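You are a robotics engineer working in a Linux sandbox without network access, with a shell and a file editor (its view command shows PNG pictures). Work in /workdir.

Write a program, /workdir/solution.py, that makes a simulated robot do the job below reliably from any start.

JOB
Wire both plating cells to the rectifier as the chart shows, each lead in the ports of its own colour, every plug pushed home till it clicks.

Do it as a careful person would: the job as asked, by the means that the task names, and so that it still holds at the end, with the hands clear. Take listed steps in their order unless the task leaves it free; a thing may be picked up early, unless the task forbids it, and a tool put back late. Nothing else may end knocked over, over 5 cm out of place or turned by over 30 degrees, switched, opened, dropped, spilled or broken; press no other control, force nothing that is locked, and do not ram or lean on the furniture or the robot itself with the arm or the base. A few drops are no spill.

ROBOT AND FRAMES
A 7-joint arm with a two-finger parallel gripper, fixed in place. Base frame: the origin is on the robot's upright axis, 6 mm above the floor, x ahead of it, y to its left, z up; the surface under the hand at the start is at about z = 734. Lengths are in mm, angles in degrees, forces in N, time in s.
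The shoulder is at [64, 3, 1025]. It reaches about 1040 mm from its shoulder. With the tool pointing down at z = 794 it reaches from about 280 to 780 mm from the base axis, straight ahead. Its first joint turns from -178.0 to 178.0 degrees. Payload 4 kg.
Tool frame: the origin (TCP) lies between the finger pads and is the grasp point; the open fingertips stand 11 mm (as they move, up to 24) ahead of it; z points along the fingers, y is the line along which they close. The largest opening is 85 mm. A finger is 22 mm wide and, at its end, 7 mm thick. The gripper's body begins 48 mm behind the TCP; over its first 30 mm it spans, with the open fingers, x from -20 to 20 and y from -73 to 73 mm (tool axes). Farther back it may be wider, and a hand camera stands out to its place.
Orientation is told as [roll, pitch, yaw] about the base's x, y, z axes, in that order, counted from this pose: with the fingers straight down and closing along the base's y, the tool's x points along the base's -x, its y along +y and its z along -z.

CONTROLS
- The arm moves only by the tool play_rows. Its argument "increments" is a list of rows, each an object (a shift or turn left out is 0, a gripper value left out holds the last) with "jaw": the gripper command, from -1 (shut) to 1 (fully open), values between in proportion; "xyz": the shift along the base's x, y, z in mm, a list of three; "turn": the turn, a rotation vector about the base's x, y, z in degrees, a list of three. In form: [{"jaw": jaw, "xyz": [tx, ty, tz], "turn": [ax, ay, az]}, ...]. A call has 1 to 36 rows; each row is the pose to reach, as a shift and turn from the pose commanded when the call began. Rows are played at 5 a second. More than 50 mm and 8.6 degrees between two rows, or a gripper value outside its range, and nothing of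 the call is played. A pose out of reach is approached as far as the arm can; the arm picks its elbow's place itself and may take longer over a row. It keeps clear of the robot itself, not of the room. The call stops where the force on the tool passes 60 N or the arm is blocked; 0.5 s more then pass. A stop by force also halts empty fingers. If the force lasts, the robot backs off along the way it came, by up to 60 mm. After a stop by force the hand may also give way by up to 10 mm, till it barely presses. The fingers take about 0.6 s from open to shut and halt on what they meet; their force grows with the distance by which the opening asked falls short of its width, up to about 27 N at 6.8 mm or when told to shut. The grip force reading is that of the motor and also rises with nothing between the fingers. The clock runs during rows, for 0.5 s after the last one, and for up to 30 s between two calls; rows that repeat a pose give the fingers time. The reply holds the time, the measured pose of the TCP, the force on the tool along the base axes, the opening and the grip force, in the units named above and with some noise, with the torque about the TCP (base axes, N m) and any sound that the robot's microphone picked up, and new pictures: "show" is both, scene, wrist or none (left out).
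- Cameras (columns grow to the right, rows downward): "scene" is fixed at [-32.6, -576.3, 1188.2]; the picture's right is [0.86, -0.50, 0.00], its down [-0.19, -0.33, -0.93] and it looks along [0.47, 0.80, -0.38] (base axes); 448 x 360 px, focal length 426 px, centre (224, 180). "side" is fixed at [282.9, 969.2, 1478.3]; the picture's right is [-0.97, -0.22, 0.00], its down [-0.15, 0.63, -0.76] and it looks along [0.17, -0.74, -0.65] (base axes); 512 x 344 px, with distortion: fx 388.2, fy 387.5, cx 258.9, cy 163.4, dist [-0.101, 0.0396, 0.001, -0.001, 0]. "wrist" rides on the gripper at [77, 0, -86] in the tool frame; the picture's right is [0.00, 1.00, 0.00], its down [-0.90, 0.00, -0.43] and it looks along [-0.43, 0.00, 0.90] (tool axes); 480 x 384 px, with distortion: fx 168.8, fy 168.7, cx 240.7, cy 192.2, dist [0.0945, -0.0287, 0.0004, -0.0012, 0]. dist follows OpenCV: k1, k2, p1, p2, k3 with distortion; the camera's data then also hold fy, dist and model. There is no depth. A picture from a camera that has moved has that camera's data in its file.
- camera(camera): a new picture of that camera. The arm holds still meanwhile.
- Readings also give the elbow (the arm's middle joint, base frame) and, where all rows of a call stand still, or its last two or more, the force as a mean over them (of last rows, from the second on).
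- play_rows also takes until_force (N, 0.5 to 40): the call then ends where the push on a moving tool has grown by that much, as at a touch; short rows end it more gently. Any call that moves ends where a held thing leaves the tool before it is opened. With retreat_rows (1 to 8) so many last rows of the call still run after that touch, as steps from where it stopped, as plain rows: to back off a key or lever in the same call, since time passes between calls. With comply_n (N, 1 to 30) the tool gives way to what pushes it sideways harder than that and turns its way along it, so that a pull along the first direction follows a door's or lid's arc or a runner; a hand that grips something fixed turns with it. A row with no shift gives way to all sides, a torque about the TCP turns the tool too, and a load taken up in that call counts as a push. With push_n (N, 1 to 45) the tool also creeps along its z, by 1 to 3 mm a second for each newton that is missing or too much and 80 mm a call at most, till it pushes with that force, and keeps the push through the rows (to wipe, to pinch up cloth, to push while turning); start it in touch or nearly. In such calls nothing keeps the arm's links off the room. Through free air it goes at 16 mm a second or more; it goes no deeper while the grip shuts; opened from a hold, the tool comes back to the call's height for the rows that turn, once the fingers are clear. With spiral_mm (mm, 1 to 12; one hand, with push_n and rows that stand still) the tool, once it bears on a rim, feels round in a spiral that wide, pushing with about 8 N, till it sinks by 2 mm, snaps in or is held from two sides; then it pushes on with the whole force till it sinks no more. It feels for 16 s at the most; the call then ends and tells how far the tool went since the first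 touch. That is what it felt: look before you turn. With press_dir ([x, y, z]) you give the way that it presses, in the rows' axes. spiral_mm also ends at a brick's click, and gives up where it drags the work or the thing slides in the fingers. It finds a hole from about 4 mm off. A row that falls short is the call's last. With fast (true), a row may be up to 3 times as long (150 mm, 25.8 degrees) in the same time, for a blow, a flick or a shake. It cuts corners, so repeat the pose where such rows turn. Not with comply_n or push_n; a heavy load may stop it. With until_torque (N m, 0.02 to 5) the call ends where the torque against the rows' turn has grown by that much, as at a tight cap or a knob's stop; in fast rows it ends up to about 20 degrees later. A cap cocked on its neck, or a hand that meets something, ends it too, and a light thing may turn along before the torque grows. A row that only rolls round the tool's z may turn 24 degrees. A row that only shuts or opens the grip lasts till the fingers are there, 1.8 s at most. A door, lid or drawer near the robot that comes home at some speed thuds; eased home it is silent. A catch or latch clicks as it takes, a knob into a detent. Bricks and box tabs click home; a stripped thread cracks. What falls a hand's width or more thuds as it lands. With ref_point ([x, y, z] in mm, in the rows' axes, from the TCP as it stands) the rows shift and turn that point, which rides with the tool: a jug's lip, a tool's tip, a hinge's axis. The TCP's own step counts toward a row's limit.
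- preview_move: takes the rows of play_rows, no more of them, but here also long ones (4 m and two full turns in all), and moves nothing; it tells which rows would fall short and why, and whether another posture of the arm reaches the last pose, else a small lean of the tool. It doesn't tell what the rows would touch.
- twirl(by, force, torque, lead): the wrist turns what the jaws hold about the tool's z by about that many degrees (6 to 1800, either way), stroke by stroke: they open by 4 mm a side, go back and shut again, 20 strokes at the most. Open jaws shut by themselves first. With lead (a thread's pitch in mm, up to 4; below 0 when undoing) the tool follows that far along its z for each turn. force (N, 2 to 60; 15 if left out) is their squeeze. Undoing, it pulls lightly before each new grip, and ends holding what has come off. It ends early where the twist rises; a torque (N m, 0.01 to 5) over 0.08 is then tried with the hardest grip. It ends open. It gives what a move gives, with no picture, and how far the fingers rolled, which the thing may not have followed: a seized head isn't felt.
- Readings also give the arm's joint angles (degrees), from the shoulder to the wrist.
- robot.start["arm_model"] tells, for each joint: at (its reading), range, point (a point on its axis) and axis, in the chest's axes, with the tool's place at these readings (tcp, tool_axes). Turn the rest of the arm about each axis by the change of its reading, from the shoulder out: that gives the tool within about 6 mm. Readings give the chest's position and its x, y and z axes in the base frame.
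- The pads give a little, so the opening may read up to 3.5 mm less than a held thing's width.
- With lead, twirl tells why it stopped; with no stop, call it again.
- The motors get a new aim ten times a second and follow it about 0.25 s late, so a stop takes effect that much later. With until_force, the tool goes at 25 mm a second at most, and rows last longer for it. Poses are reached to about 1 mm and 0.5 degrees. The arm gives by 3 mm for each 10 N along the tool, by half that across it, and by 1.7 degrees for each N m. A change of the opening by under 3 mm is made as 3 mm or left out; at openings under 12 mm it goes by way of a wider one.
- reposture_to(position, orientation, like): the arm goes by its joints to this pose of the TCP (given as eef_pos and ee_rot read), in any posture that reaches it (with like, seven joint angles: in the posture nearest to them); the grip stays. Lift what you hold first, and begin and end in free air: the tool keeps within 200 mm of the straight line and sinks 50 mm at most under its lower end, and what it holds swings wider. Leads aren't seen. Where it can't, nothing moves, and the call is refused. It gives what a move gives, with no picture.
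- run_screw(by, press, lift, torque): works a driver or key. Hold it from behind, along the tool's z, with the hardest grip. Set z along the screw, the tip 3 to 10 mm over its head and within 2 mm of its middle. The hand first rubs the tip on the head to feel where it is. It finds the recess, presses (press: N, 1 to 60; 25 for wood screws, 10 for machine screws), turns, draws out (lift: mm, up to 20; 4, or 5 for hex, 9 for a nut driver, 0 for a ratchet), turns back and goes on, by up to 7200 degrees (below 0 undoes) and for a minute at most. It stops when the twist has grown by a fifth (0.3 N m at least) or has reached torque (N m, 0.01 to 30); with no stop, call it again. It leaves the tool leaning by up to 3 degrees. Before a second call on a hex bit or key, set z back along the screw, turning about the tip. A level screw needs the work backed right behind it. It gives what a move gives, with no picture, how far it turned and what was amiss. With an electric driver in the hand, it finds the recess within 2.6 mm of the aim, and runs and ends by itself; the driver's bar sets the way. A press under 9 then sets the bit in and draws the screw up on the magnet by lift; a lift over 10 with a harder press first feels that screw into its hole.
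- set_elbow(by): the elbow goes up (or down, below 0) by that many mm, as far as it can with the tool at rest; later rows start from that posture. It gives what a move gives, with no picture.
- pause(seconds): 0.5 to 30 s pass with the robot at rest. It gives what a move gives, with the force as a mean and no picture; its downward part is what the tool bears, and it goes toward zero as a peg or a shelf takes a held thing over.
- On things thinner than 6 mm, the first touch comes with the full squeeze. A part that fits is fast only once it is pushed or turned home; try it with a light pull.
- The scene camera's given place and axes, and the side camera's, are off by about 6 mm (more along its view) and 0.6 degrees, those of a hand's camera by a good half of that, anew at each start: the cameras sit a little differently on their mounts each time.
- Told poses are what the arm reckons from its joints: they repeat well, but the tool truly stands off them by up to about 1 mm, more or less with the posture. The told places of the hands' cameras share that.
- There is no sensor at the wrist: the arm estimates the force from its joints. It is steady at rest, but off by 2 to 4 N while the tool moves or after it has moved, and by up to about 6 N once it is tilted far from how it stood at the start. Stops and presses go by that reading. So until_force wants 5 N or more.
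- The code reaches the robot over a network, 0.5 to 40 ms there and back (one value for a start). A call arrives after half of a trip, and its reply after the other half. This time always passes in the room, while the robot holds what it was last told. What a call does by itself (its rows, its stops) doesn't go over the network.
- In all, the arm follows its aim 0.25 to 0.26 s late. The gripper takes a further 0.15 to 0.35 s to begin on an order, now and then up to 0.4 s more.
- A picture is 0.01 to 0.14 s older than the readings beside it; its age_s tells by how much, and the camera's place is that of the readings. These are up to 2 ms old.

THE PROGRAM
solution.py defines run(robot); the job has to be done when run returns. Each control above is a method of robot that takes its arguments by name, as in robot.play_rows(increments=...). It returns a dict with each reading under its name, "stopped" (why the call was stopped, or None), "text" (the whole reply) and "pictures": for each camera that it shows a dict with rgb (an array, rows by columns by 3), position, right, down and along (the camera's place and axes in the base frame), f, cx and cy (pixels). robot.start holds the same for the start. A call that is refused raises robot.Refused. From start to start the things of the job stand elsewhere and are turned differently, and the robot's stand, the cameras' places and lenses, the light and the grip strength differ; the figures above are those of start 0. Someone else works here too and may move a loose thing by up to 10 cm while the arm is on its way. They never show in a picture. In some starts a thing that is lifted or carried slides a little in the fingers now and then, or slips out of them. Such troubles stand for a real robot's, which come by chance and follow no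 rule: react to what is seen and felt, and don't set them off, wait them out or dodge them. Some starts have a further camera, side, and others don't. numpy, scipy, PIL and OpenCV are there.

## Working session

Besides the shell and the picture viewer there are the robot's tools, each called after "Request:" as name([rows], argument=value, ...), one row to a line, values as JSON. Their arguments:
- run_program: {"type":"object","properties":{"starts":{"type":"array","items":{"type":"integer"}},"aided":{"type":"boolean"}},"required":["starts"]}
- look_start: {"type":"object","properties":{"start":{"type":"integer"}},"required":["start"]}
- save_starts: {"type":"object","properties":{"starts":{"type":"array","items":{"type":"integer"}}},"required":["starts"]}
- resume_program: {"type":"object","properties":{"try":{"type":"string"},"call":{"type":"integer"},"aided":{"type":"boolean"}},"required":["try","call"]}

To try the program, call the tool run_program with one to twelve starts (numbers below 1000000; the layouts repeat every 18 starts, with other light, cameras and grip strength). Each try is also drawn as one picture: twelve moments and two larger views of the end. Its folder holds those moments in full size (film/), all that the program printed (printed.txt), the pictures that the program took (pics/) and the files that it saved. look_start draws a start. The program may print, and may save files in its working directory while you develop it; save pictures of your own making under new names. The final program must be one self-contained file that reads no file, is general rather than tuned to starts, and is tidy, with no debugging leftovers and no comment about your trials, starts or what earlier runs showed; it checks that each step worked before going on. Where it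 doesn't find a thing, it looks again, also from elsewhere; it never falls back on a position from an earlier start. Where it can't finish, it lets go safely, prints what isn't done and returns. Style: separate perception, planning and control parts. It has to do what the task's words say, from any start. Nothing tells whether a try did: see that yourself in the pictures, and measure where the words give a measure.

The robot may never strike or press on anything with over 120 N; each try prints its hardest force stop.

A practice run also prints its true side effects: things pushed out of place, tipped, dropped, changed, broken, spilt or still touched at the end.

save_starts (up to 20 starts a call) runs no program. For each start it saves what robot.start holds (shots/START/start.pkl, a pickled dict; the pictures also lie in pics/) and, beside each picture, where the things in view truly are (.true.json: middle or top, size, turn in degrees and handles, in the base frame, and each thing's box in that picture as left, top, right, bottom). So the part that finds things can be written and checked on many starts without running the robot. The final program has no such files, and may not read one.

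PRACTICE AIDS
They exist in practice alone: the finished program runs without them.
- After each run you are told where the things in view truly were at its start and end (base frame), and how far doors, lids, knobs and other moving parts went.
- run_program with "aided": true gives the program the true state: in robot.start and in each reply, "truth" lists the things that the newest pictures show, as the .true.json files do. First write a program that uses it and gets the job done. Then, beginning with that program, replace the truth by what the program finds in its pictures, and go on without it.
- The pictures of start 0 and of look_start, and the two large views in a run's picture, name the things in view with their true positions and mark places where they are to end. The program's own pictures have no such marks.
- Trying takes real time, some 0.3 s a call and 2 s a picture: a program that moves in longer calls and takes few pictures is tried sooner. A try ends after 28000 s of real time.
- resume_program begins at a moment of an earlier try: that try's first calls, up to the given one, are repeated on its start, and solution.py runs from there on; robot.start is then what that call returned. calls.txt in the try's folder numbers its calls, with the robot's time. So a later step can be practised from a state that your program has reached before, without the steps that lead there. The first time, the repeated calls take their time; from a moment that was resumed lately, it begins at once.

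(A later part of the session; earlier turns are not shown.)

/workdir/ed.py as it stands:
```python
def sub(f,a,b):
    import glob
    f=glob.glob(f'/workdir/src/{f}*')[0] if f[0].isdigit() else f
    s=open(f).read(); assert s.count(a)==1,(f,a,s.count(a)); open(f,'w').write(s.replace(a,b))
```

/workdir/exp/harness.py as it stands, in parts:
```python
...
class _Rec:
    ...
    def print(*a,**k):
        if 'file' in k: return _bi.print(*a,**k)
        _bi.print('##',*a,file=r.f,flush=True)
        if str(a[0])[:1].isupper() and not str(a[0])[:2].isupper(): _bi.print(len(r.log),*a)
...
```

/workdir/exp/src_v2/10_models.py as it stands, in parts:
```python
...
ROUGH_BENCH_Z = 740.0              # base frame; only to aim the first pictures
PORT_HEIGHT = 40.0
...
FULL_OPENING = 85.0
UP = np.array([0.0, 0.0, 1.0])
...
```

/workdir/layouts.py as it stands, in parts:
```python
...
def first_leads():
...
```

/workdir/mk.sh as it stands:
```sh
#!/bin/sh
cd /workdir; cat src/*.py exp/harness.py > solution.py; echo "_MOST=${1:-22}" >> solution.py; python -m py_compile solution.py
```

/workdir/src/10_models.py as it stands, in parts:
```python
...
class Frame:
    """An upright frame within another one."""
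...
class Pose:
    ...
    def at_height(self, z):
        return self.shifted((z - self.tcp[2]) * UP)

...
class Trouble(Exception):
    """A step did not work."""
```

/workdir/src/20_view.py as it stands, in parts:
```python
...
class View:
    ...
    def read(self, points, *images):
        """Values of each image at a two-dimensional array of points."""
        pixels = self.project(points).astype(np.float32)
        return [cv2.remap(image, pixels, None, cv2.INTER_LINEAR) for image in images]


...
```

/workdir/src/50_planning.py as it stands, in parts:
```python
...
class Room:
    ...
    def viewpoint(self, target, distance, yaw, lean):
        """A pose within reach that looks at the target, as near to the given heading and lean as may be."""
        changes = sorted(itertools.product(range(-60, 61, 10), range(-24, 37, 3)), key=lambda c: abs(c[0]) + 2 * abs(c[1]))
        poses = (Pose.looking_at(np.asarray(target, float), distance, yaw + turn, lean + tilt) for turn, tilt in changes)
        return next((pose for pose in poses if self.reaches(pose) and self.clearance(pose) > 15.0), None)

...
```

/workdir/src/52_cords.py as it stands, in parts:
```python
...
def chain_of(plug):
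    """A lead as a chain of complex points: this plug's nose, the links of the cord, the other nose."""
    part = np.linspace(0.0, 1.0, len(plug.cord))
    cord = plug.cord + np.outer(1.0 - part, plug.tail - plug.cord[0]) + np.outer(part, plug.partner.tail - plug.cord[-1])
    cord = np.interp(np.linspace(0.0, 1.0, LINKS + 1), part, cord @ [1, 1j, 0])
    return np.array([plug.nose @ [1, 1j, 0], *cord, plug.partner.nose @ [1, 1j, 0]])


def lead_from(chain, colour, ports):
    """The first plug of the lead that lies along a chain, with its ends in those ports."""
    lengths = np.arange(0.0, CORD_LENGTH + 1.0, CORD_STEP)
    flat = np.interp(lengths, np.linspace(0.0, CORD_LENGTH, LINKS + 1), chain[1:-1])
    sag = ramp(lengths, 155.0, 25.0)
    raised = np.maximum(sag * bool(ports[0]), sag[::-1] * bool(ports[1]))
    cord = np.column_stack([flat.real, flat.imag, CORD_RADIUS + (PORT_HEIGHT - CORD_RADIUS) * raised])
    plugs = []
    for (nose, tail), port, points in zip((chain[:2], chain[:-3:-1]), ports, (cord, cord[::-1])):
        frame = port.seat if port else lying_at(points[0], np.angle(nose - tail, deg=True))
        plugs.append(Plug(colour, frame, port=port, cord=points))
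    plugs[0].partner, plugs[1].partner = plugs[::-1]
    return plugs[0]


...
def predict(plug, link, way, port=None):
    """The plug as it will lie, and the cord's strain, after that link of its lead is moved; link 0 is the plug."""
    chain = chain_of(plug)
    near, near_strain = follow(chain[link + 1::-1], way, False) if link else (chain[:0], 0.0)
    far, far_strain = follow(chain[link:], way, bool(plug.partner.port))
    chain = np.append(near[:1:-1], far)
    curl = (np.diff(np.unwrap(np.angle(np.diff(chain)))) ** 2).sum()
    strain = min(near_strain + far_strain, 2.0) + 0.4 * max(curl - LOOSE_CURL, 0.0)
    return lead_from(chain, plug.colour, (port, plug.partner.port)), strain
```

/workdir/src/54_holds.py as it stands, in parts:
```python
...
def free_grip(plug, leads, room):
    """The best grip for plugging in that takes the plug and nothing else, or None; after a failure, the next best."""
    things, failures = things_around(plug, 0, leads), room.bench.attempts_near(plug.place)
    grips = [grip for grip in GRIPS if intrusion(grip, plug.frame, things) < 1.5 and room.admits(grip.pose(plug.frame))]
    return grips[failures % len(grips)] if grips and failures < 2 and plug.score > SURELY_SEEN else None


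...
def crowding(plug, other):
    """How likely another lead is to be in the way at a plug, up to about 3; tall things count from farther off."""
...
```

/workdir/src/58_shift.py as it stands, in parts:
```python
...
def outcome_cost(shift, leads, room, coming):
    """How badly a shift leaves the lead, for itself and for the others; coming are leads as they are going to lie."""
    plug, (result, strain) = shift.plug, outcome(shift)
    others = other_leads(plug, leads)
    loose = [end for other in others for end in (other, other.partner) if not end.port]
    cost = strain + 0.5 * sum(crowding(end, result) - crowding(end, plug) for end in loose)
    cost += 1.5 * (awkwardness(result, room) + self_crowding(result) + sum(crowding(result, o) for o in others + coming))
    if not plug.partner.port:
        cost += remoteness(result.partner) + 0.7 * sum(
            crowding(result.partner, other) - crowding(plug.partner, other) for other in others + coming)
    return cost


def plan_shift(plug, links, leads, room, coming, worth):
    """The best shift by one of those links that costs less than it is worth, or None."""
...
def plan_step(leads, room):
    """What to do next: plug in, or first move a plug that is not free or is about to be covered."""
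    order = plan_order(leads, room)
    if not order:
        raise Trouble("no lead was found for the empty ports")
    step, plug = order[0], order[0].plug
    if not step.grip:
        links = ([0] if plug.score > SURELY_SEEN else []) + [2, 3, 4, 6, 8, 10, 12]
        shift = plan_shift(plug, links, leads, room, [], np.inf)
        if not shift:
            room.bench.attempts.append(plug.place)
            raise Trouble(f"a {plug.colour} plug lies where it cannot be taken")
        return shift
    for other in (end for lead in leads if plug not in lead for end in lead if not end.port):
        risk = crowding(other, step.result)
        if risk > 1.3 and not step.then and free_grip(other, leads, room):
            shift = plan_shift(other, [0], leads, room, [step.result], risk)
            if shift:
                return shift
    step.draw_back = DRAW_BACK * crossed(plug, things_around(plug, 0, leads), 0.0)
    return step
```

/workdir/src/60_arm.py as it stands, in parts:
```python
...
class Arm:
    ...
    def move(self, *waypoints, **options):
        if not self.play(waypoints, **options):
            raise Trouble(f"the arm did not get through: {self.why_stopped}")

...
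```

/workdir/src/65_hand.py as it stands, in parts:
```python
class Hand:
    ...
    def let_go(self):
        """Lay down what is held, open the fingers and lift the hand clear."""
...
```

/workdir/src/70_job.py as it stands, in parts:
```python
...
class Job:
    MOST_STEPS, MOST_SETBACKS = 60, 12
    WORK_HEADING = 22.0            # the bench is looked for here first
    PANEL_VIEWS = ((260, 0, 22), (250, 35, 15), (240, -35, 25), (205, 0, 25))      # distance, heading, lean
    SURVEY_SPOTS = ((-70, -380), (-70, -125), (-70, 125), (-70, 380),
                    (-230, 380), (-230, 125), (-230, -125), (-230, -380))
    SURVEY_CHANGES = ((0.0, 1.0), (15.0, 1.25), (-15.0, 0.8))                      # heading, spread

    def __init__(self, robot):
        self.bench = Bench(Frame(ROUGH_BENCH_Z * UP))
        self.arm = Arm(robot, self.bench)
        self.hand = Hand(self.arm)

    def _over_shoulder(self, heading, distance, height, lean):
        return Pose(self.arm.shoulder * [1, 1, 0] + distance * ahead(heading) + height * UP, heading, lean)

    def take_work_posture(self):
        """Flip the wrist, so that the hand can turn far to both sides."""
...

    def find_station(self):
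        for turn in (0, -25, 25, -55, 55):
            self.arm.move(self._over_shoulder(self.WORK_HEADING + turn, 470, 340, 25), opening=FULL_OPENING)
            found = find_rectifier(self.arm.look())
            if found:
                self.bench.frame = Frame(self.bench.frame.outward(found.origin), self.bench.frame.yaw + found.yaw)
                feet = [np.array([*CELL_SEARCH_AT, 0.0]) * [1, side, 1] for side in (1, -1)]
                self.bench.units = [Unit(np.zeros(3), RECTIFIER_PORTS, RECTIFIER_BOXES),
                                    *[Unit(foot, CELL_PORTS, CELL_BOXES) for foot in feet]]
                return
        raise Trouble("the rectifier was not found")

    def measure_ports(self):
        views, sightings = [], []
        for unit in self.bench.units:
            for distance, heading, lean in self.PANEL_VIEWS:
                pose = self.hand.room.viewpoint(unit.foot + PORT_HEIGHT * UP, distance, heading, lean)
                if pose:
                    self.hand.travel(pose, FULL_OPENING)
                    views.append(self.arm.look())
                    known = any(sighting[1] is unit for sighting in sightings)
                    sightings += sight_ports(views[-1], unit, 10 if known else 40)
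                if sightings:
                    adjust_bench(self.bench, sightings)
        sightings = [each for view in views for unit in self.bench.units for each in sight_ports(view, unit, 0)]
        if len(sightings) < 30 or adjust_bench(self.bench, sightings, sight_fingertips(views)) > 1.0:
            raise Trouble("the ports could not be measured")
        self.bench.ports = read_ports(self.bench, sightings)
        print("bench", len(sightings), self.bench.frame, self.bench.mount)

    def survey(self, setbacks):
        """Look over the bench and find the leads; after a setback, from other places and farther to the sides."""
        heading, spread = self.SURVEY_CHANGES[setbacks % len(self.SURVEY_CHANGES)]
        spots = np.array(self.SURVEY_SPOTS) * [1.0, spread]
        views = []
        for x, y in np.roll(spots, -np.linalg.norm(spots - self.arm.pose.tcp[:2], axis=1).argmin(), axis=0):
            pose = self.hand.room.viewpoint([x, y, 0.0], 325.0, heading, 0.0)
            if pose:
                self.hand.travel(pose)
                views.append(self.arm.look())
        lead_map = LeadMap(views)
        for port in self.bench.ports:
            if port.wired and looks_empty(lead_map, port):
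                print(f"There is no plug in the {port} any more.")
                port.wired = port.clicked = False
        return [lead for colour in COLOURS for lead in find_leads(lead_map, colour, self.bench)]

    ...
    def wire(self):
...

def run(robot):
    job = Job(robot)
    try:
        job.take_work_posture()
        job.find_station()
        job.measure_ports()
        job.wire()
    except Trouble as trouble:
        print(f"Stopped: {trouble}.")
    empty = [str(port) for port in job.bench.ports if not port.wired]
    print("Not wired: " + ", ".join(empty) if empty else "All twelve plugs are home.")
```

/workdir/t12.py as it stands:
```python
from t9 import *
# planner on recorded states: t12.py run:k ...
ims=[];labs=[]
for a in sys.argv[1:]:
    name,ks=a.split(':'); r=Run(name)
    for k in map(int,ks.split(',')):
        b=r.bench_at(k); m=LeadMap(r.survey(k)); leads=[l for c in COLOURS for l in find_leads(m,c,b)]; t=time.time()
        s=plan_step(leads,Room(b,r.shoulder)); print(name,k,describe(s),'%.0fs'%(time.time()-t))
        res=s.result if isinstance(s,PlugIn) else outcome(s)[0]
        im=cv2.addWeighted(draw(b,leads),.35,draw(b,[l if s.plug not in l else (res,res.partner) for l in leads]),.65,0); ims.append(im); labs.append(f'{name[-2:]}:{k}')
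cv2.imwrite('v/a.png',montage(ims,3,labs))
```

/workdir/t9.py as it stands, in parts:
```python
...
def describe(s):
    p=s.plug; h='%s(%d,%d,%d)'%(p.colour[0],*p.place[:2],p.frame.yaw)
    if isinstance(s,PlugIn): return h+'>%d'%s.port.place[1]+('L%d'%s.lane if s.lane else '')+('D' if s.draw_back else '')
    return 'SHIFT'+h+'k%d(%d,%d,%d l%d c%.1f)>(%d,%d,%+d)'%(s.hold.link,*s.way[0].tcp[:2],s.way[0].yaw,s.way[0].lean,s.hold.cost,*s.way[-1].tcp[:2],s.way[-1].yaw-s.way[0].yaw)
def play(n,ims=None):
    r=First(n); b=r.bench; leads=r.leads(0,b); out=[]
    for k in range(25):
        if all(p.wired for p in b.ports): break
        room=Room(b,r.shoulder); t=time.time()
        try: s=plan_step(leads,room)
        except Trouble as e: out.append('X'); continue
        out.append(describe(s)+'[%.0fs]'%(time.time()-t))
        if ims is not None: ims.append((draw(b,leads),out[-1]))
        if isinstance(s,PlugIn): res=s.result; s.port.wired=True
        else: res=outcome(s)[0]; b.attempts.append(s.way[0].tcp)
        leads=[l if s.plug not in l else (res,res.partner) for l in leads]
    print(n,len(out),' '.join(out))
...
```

View /workdir/v/a.png

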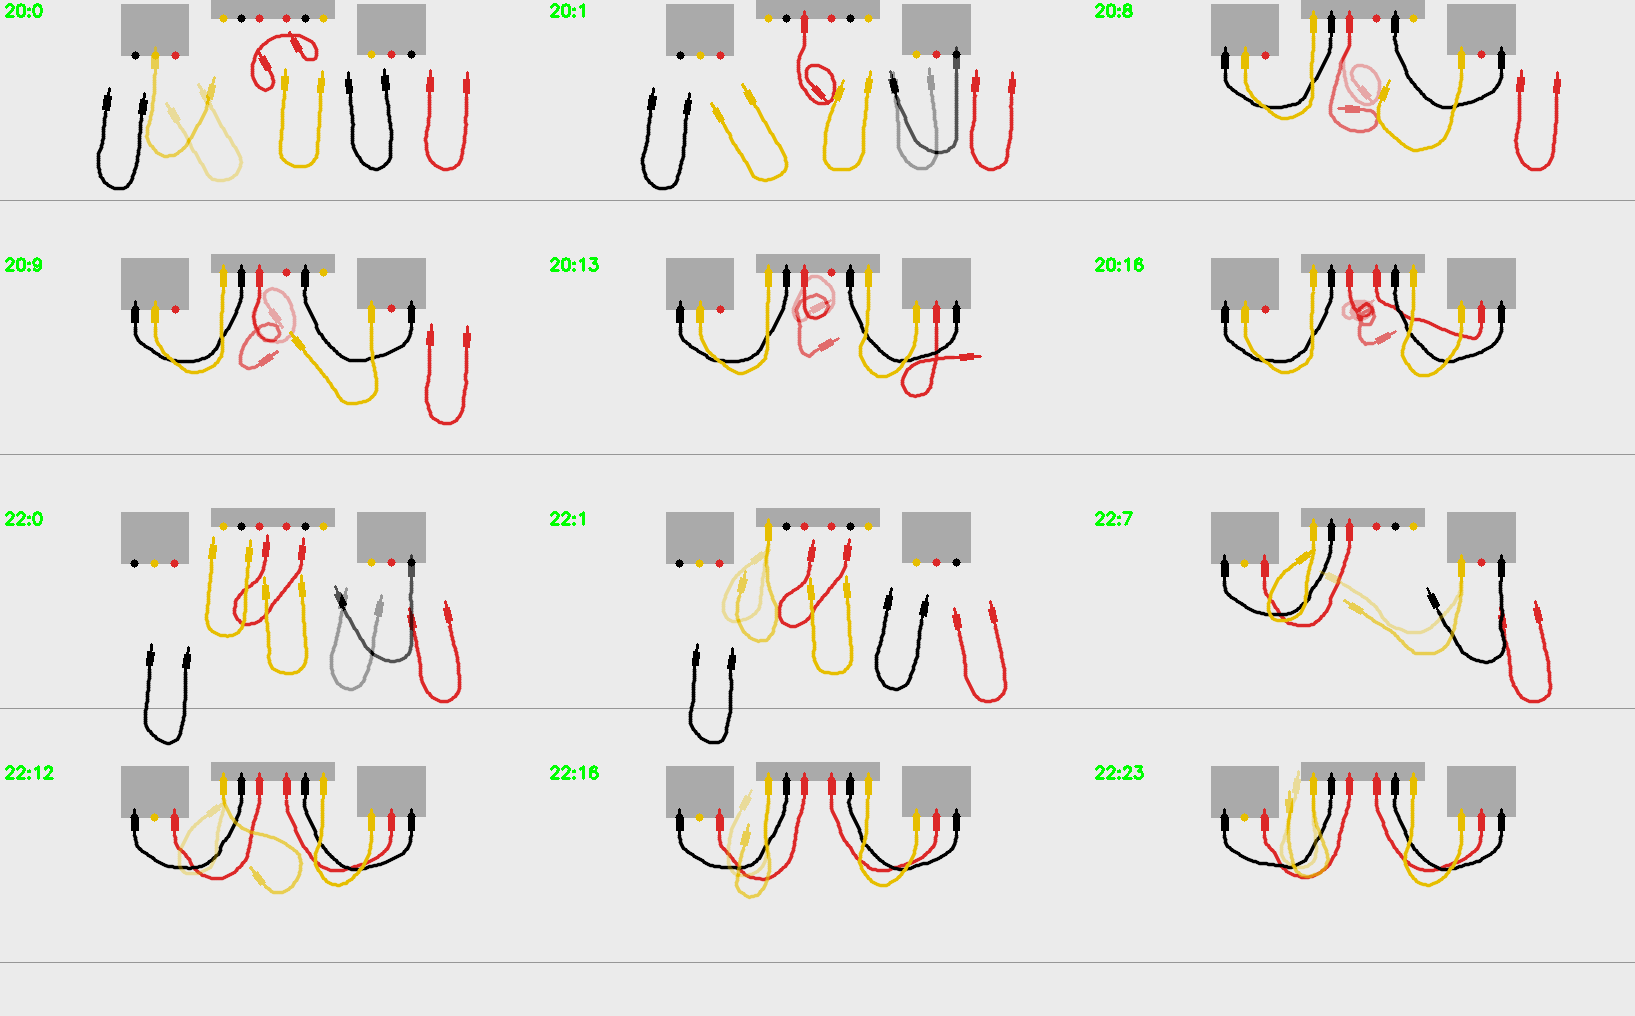

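```bash
cd /workdir && python - <<'E'
from ed import sub
sub('52','''    curl = (np.diff(np.unwrap(np.angle(np.diff(chain)))) ** 2).sum()
    strain = min(near_strain + far_strain, 2.0) + 0.4 * max(curl - LOOSE_CURL, 0.0)
''','''    strain = min(near_strain + far_strain, 2.0) + 0.4 * max((bends(chain) ** 2).sum() - LOOSE_CURL, 0.0)
''')
sub('52','''def lead_from(''','''def bends(chain):
    return np.diff(np.unwrap(np.angle(np.diff(chain))))


def coils(plug):
    """How many full turns will be left in the cord when both plugs face the panels."""
    turning = np.degrees(bends(chain_of(plug)).sum()) + plug.frame.yaw - plug.partner.frame.yaw
    return abs(turning) // 360.0


def lead_from(''')
sub('58','cost = strain + 0.5 * sum(','cost = strain + 1.5 * coils(result) + 0.5 * sum(')
sub('t9.py',"'k%d(%d,%d,%d l%d c%.1f)>","'k%d(%d,%d,%d l%d c%.1f z%d)>")
sub('t9.py',"s.hold.cost,","s.hold.cost,s.way[1].tcp[2],")
sub('t9.py',"+'[%.0fs]'%(time.time()-t)","")
E
python t12.py 012_start20:8,9,13 012_start22:1,12; python - <<'E'
from t9 import *
print(sorted(first_leads()))
for n in sorted(first_leads()): play(n)
E
```

```text
012_start20 8 SHIFTr(-163,-2,-137)k0(-155,4,42 l0 c0.6 z27)>(-199,13,-135) 3s
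012_start20 9 SHIFTr(-95,-3,-144)k0(-95,-3,35 l0 c0.1 z80)>(-131,22,-90) 4s
012_start20 13 SHIFTr(-75,0,-61)k0(-80,8,-61 l25 c1.0 z82)>(-163,-9,+0) 4s
012_start22 1 SHIFTy(-69,132,-52)k3(-128,191,-30 l25 c2.0 z32)>(-211,174,+45) 3s
012_start22 12 SHIFTy(-66,131,-53)k0(-70,136,-53 l-12 c0.5 z29)>(-219,27,+90) 2s
[0, 1, 2, 3, 4, 5, 6, 7, 8, 9, 10, 11, 12, 14, 15]
0 13 b(-118,-52,25)>-70L-230 r(-195,-319,17)>-30L-230 r(-210,-292,-92)>-259 b(-75,-134,4)>-303 y(-194,-20,-16)>-215 r(-73,63,23)>30L-230 y(-164,49,55)>-110 y(-153,201,0)>110 r(-134,142,38)>216 SHIFTb(-261,204,-14)k2(-314,201,14 l0 c1.8 z30)>(-336,162,+0) y(-147,288,52)>260 b(-284,172,-4)>70 b(-268,290,111)>304
1 12 y(-65,-61,12)>-215 y(-82,13,29)>-110 r(-159,30,-32)>30 r(-172,-388,-7)>-259 r(-147,-304,-47)>-30 y(-243,133,-1)>259 r(-94,115,11)>215 y(-239,50,-63)>110 b(-218,275,11)>70 b(-222,338,97)>303 b(-227,-71,-8)>-70D b(-233,-178,-81)>-303
2 12 y(-212,218,30)>260 y(-160,137,-14)>110 b(-194,286,-7)>70 b(-173,353,84)>304 b(-141,-247,4)>-304 y(-147,-105,-3)>-216L-230 r(-97,18,30)>30D r(-55,-51,23)>216 b(-147,-165,14)>-70 y(-151,-33,31)>-110 r(-144,-345,-2)>-30L-230 r(-212,-293,-93)>-260
3 12 r(-58,65,21)>30L-230 y(-135,199,6)>110 r(-120,143,32)>215 y(-139,284,49)>259 b(-223,-205,11)>-304 y(-55,-93,2)>-216 y(-58,-17,16)>-110 r(-216,-263,-4)>-30 b(-235,-120,55)>-70D r(-207,-319,-97)>-260 b(-282,201,-12)>70 b(-245,290,95)>303
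4 13 b(-180,-233,-10)>-304 SHIFTy(-55,133,-4)k0(-70,127,20 l38 c1.0 z82)>(-114,137,+0) y(-103,148,20)>260 y(-62,57,-29)>110 r(-50,15,-4)>216 r(-75,-35,-29)>30 y(-138,-63,3)>-216 b(-160,-148,22)>-70 y(-140,11,40)>-110 b(-296,190,-5)>70 b(-273,278,104)>304 r(-209,-305,11)>-30L-230 r(-218,-292,-95)>-260
5 13 b(-202,-150,2)>-303 y(-133,-90,-20)>-215 y(-103,-21,19)>-110 b(-201,-71,55)>-70 r(-136,103,-3)>215 y(-142,147,-2)>259L-230 y(-155,77,-31)>110 r(-139,24,-28)>30 b(-184,276,21)>70 b(-204,338,91)>303 SHIFTr(-159,-289,-37)k2(-203,-255,-37 l0 c1.8 z30)>(-286,-272,+45) r(-231,-268,2)>-30L-230 r(-222,-289,-106)>-259
6 14 y(-187,221,2)>259 y(-179,134,-24)>110 b(-167,282,11)>70 b(-176,347,84)>303 b(-185,-209,-32)>-303 y(-72,-85,-7)>-215 b(-133,-138,17)>-70 SHIFTr(-145,-57,0)k0(-145,-57,0 l0 c0.1 z84)>(-213,-8,-45) y(-62,-11,18)>-110 r(-155,22,-34)>215 r(-211,-5,-62)>30 SHIFTr(-69,-371,-22)k0(-85,-371,2 l38 c0.9 z82)>(-129,-381,+0) r(-102,-443,-12)>-259L-230 r(-213,-325,-87)>-30
7 12 b(-179,-228,33)>-304 r(-130,77,-28)>30 y(-215,223,4)>259 y(-203,130,-34)>110 r(-86,162,11)>215 y(-137,-104,14)>-216L-230 b(-224,-160,46)>-70 y(-167,-37,34)>-110 r(-123,-400,24)>-260L-230 r(-202,-325,-96)>-30 b(-189,272,-12)>70 b(-162,344,79)>303
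8 13 b(-131,269,-9)>303 y(-225,160,-13)>259 b(-144,190,-12)>70 r(-65,14,-16)>215 SHIFTy(-179,37,0)k0(-179,37,0 l0 c0.1 z31)>(-262,19,+0) r(-89,-53,-49)>30 y(-240,78,-57)>110 b(-130,-141,-1)>-70 r(-216,-200,-19)>-30 b(-128,-229,-43)>-303 r(-232,-272,-94)>-259 y(-187,-42,9)>-215 y(-256,12,50)>-110
9 12 y(-99,149,-5)>259 y(-105,72,-19)>110 r(-61,21,8)>215 r(-55,-45,-38)>30 b(-168,-213,-13)>-303 y(-198,-97,13)>-215 b(-150,-132,21)>-70 y(-202,-14,47)>-110 r(-130,-419,3)>-259L-230 r(-196,-315,-94)>-30 b(-192,290,-19)>70 b(-154,355,79)>303
10 14 b(-192,-229,6)>-303 y(-132,-88,-37)>-215L-230 b(-189,-141,41)>-70 y(-111,-34,20)>-110 r(-186,62,-37)>30 y(-174,178,-16)>110L-230 r(-115,147,28)>215 y(-160,251,48)>259 b(-149,313,16)>70 b(-173,359,88)>303 r(-193,-374,-34)>-259 SHIFTr(-144,-306,-53)k4(-205,-232,-48 l0 c2.7 z30)>(-288,-215,+0) SHIFTr(-213,-275,-36)k0(-199,-286,-36 l0 c0.9 z27)>(-241,-212,+45) r(-259,-215,8)>-30
11 13 b(-235,-230,-24)>-303 y(-117,-64,6)>-215L-230 b(-192,-144,35)>-70 y(-152,0,40)>-110 r(-191,-317,0)>-30L-230 r(-221,-291,-96)>-259 r(-72,51,5)>30 b(-136,268,-12)>304 y(-178,140,-8)>260 b(-151,190,-14)>70 SHIFTy(-184,62,-43)k0(-184,62,-43 l0 c0.1 z80)>(-253,112,+0) r(-78,133,11)>216 y(-253,112,-43)>110
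12 12 b(-134,-233,-6)>-304 y(-83,-97,-19)>-216 y(-56,-28,13)>-110 r(-163,-342,31)>-260 r(-192,-245,28)>-30 b(-125,-153,11)>-70 r(-101,154,0)>216 r(-99,74,-4)>30 b(-35,464,0)>304L-230 b(-158,342,66)>70 y(-265,155,18)>260 y(-228,67,-55)>110
14 12 b(-136,268,15)>70L-230 y(-147,144,2)>110 y(-146,238,45)>260 b(-181,314,78)>304 r(-92,12,11)>216 r(-105,-14,-25)>30 b(-169,-205,-3)>-303 b(-162,-122,29)>-70 y(-202,-89,8)>-215 y(-209,-10,52)>-110 r(-159,-390,19)>-259L-230 r(-198,-316,-97)>-30
15 12 y(-194,218,-17)>260 r(-173,96,-3)>216L-230 y(-217,135,-42)>110 r(-180,25,-40)>30 b(-164,278,19)>70 b(-183,342,85)>304 y(-198,-28,8)>-110 b(-220,-153,10)>-70 y(-142,-164,-41)>-216 r(-167,-389,-17)>-260 r(-137,-310,-44)>-30 b(-194,-246,-70)>-304
```

```bash
cd /workdir && python - <<'E'
from ed import sub
sub('58','''    for other in (end for lead in leads if plug not in lead for end in lead if not end.port):
        risk = crowding(other, step.result)
        if risk > 1.3 and not step.then and free_grip(other, leads, room):
            shift = plan_shift(other, [0], leads, room, [step.result], risk)
''','''    coming = [each.result for each in (step, *step.then)]
    for other in (end for lead in leads if plug not in lead for end in lead if not end.port):
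        risk = min(crowding(other, result) for result in coming)
        if risk > 1.3 and free_grip(other, leads, room):
            shift = plan_shift(other, [0], leads, room, coming[-1:], risk)
''')
s=open('src/70_job.py').read()
a=s.index('def run(robot):')
s=s[:a].rstrip()+'''

    def withdraw(self):
        self.hand.let_go()
        pose = self.arm.aimed_pose
        self.arm.play([pose.at_height(max(pose.tcp[2], self.REST_HEIGHT))])

    def report(self):
        if not self.bench.ports:
            print("Not done: no plug was put in.")
        elif all(port.clicked for port in self.bench.ports):
            print("Both cells are wired, and every plug clicked home.")
        for port in self.bench.ports:
            if not port.clicked:
                print(f"Not done: the {port} " + ("holds a plug that did not click." if port.wired else "is empty."))


def run(robot):
    job = Job(robot)
    try:
        job.take_work_posture()
        job.learn_bench()
        job.wire()
    except (Trouble, robot.Refused) as trouble:
        print(f"Stopped: {trouble}.")
    job.withdraw()
    job.report()
'''
open('src/70_job.py','w').write(s)
sub('70','''    def find_station(self):
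        for turn in (0, -25, 25, -55, 55):
            self.arm.move(self._over_shoulder(self.WORK_HEADING + turn, 470, 340, 25), opening=FULL_OPENING)
''','''    def learn_bench(self):
        for turn, spread in self.VIEW_CHANGES:
            try:
                self.find_station(turn)
                return self.measure_ports(turn, np.sqrt(spread))
            except Trouble as trouble:
                print(f"Looking again: {trouble}.")
                self.bench.frame, self.bench.mount = Frame(ROUGH_BENCH_Z * UP), np.zeros(6)
        raise Trouble("the ports were not found")

    def find_station(self, turn):
        for side in (0, -25, 25, -55, 55):
            self.arm.move(self._over_shoulder(self.WORK_HEADING + turn + side, 470, 340, 25), opening=FULL_OPENING)
''')
sub('70','def measure_ports(self):','def measure_ports(self, turn, scale):')
sub('70','viewpoint(unit.foot + PORT_HEIGHT * UP, distance, heading, lean)','viewpoint(unit.foot + PORT_HEIGHT * UP, scale * distance, heading + turn, lean)')
sub('70','''    SURVEY_CHANGES = ((0.0, 1.0), (15.0, 1.25), (-15.0, 0.8))                      # heading, spread
''','''    VIEW_CHANGES = ((0.0, 1.0), (15.0, 1.25), (-15.0, 0.8))                        # turn, spread
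    REST_HEIGHT = 220.0
''')
sub('70','self.SURVEY_CHANGES[setbacks % len(self.SURVEY_CHANGES)]','self.VIEW_CHANGES[setbacks % len(self.VIEW_CHANGES)]')
sub('70','        print("bench", len(sightings), self.bench.frame, self.bench.mount)\n','')
E
./mk.sh 30
```

```text
(no output)
```

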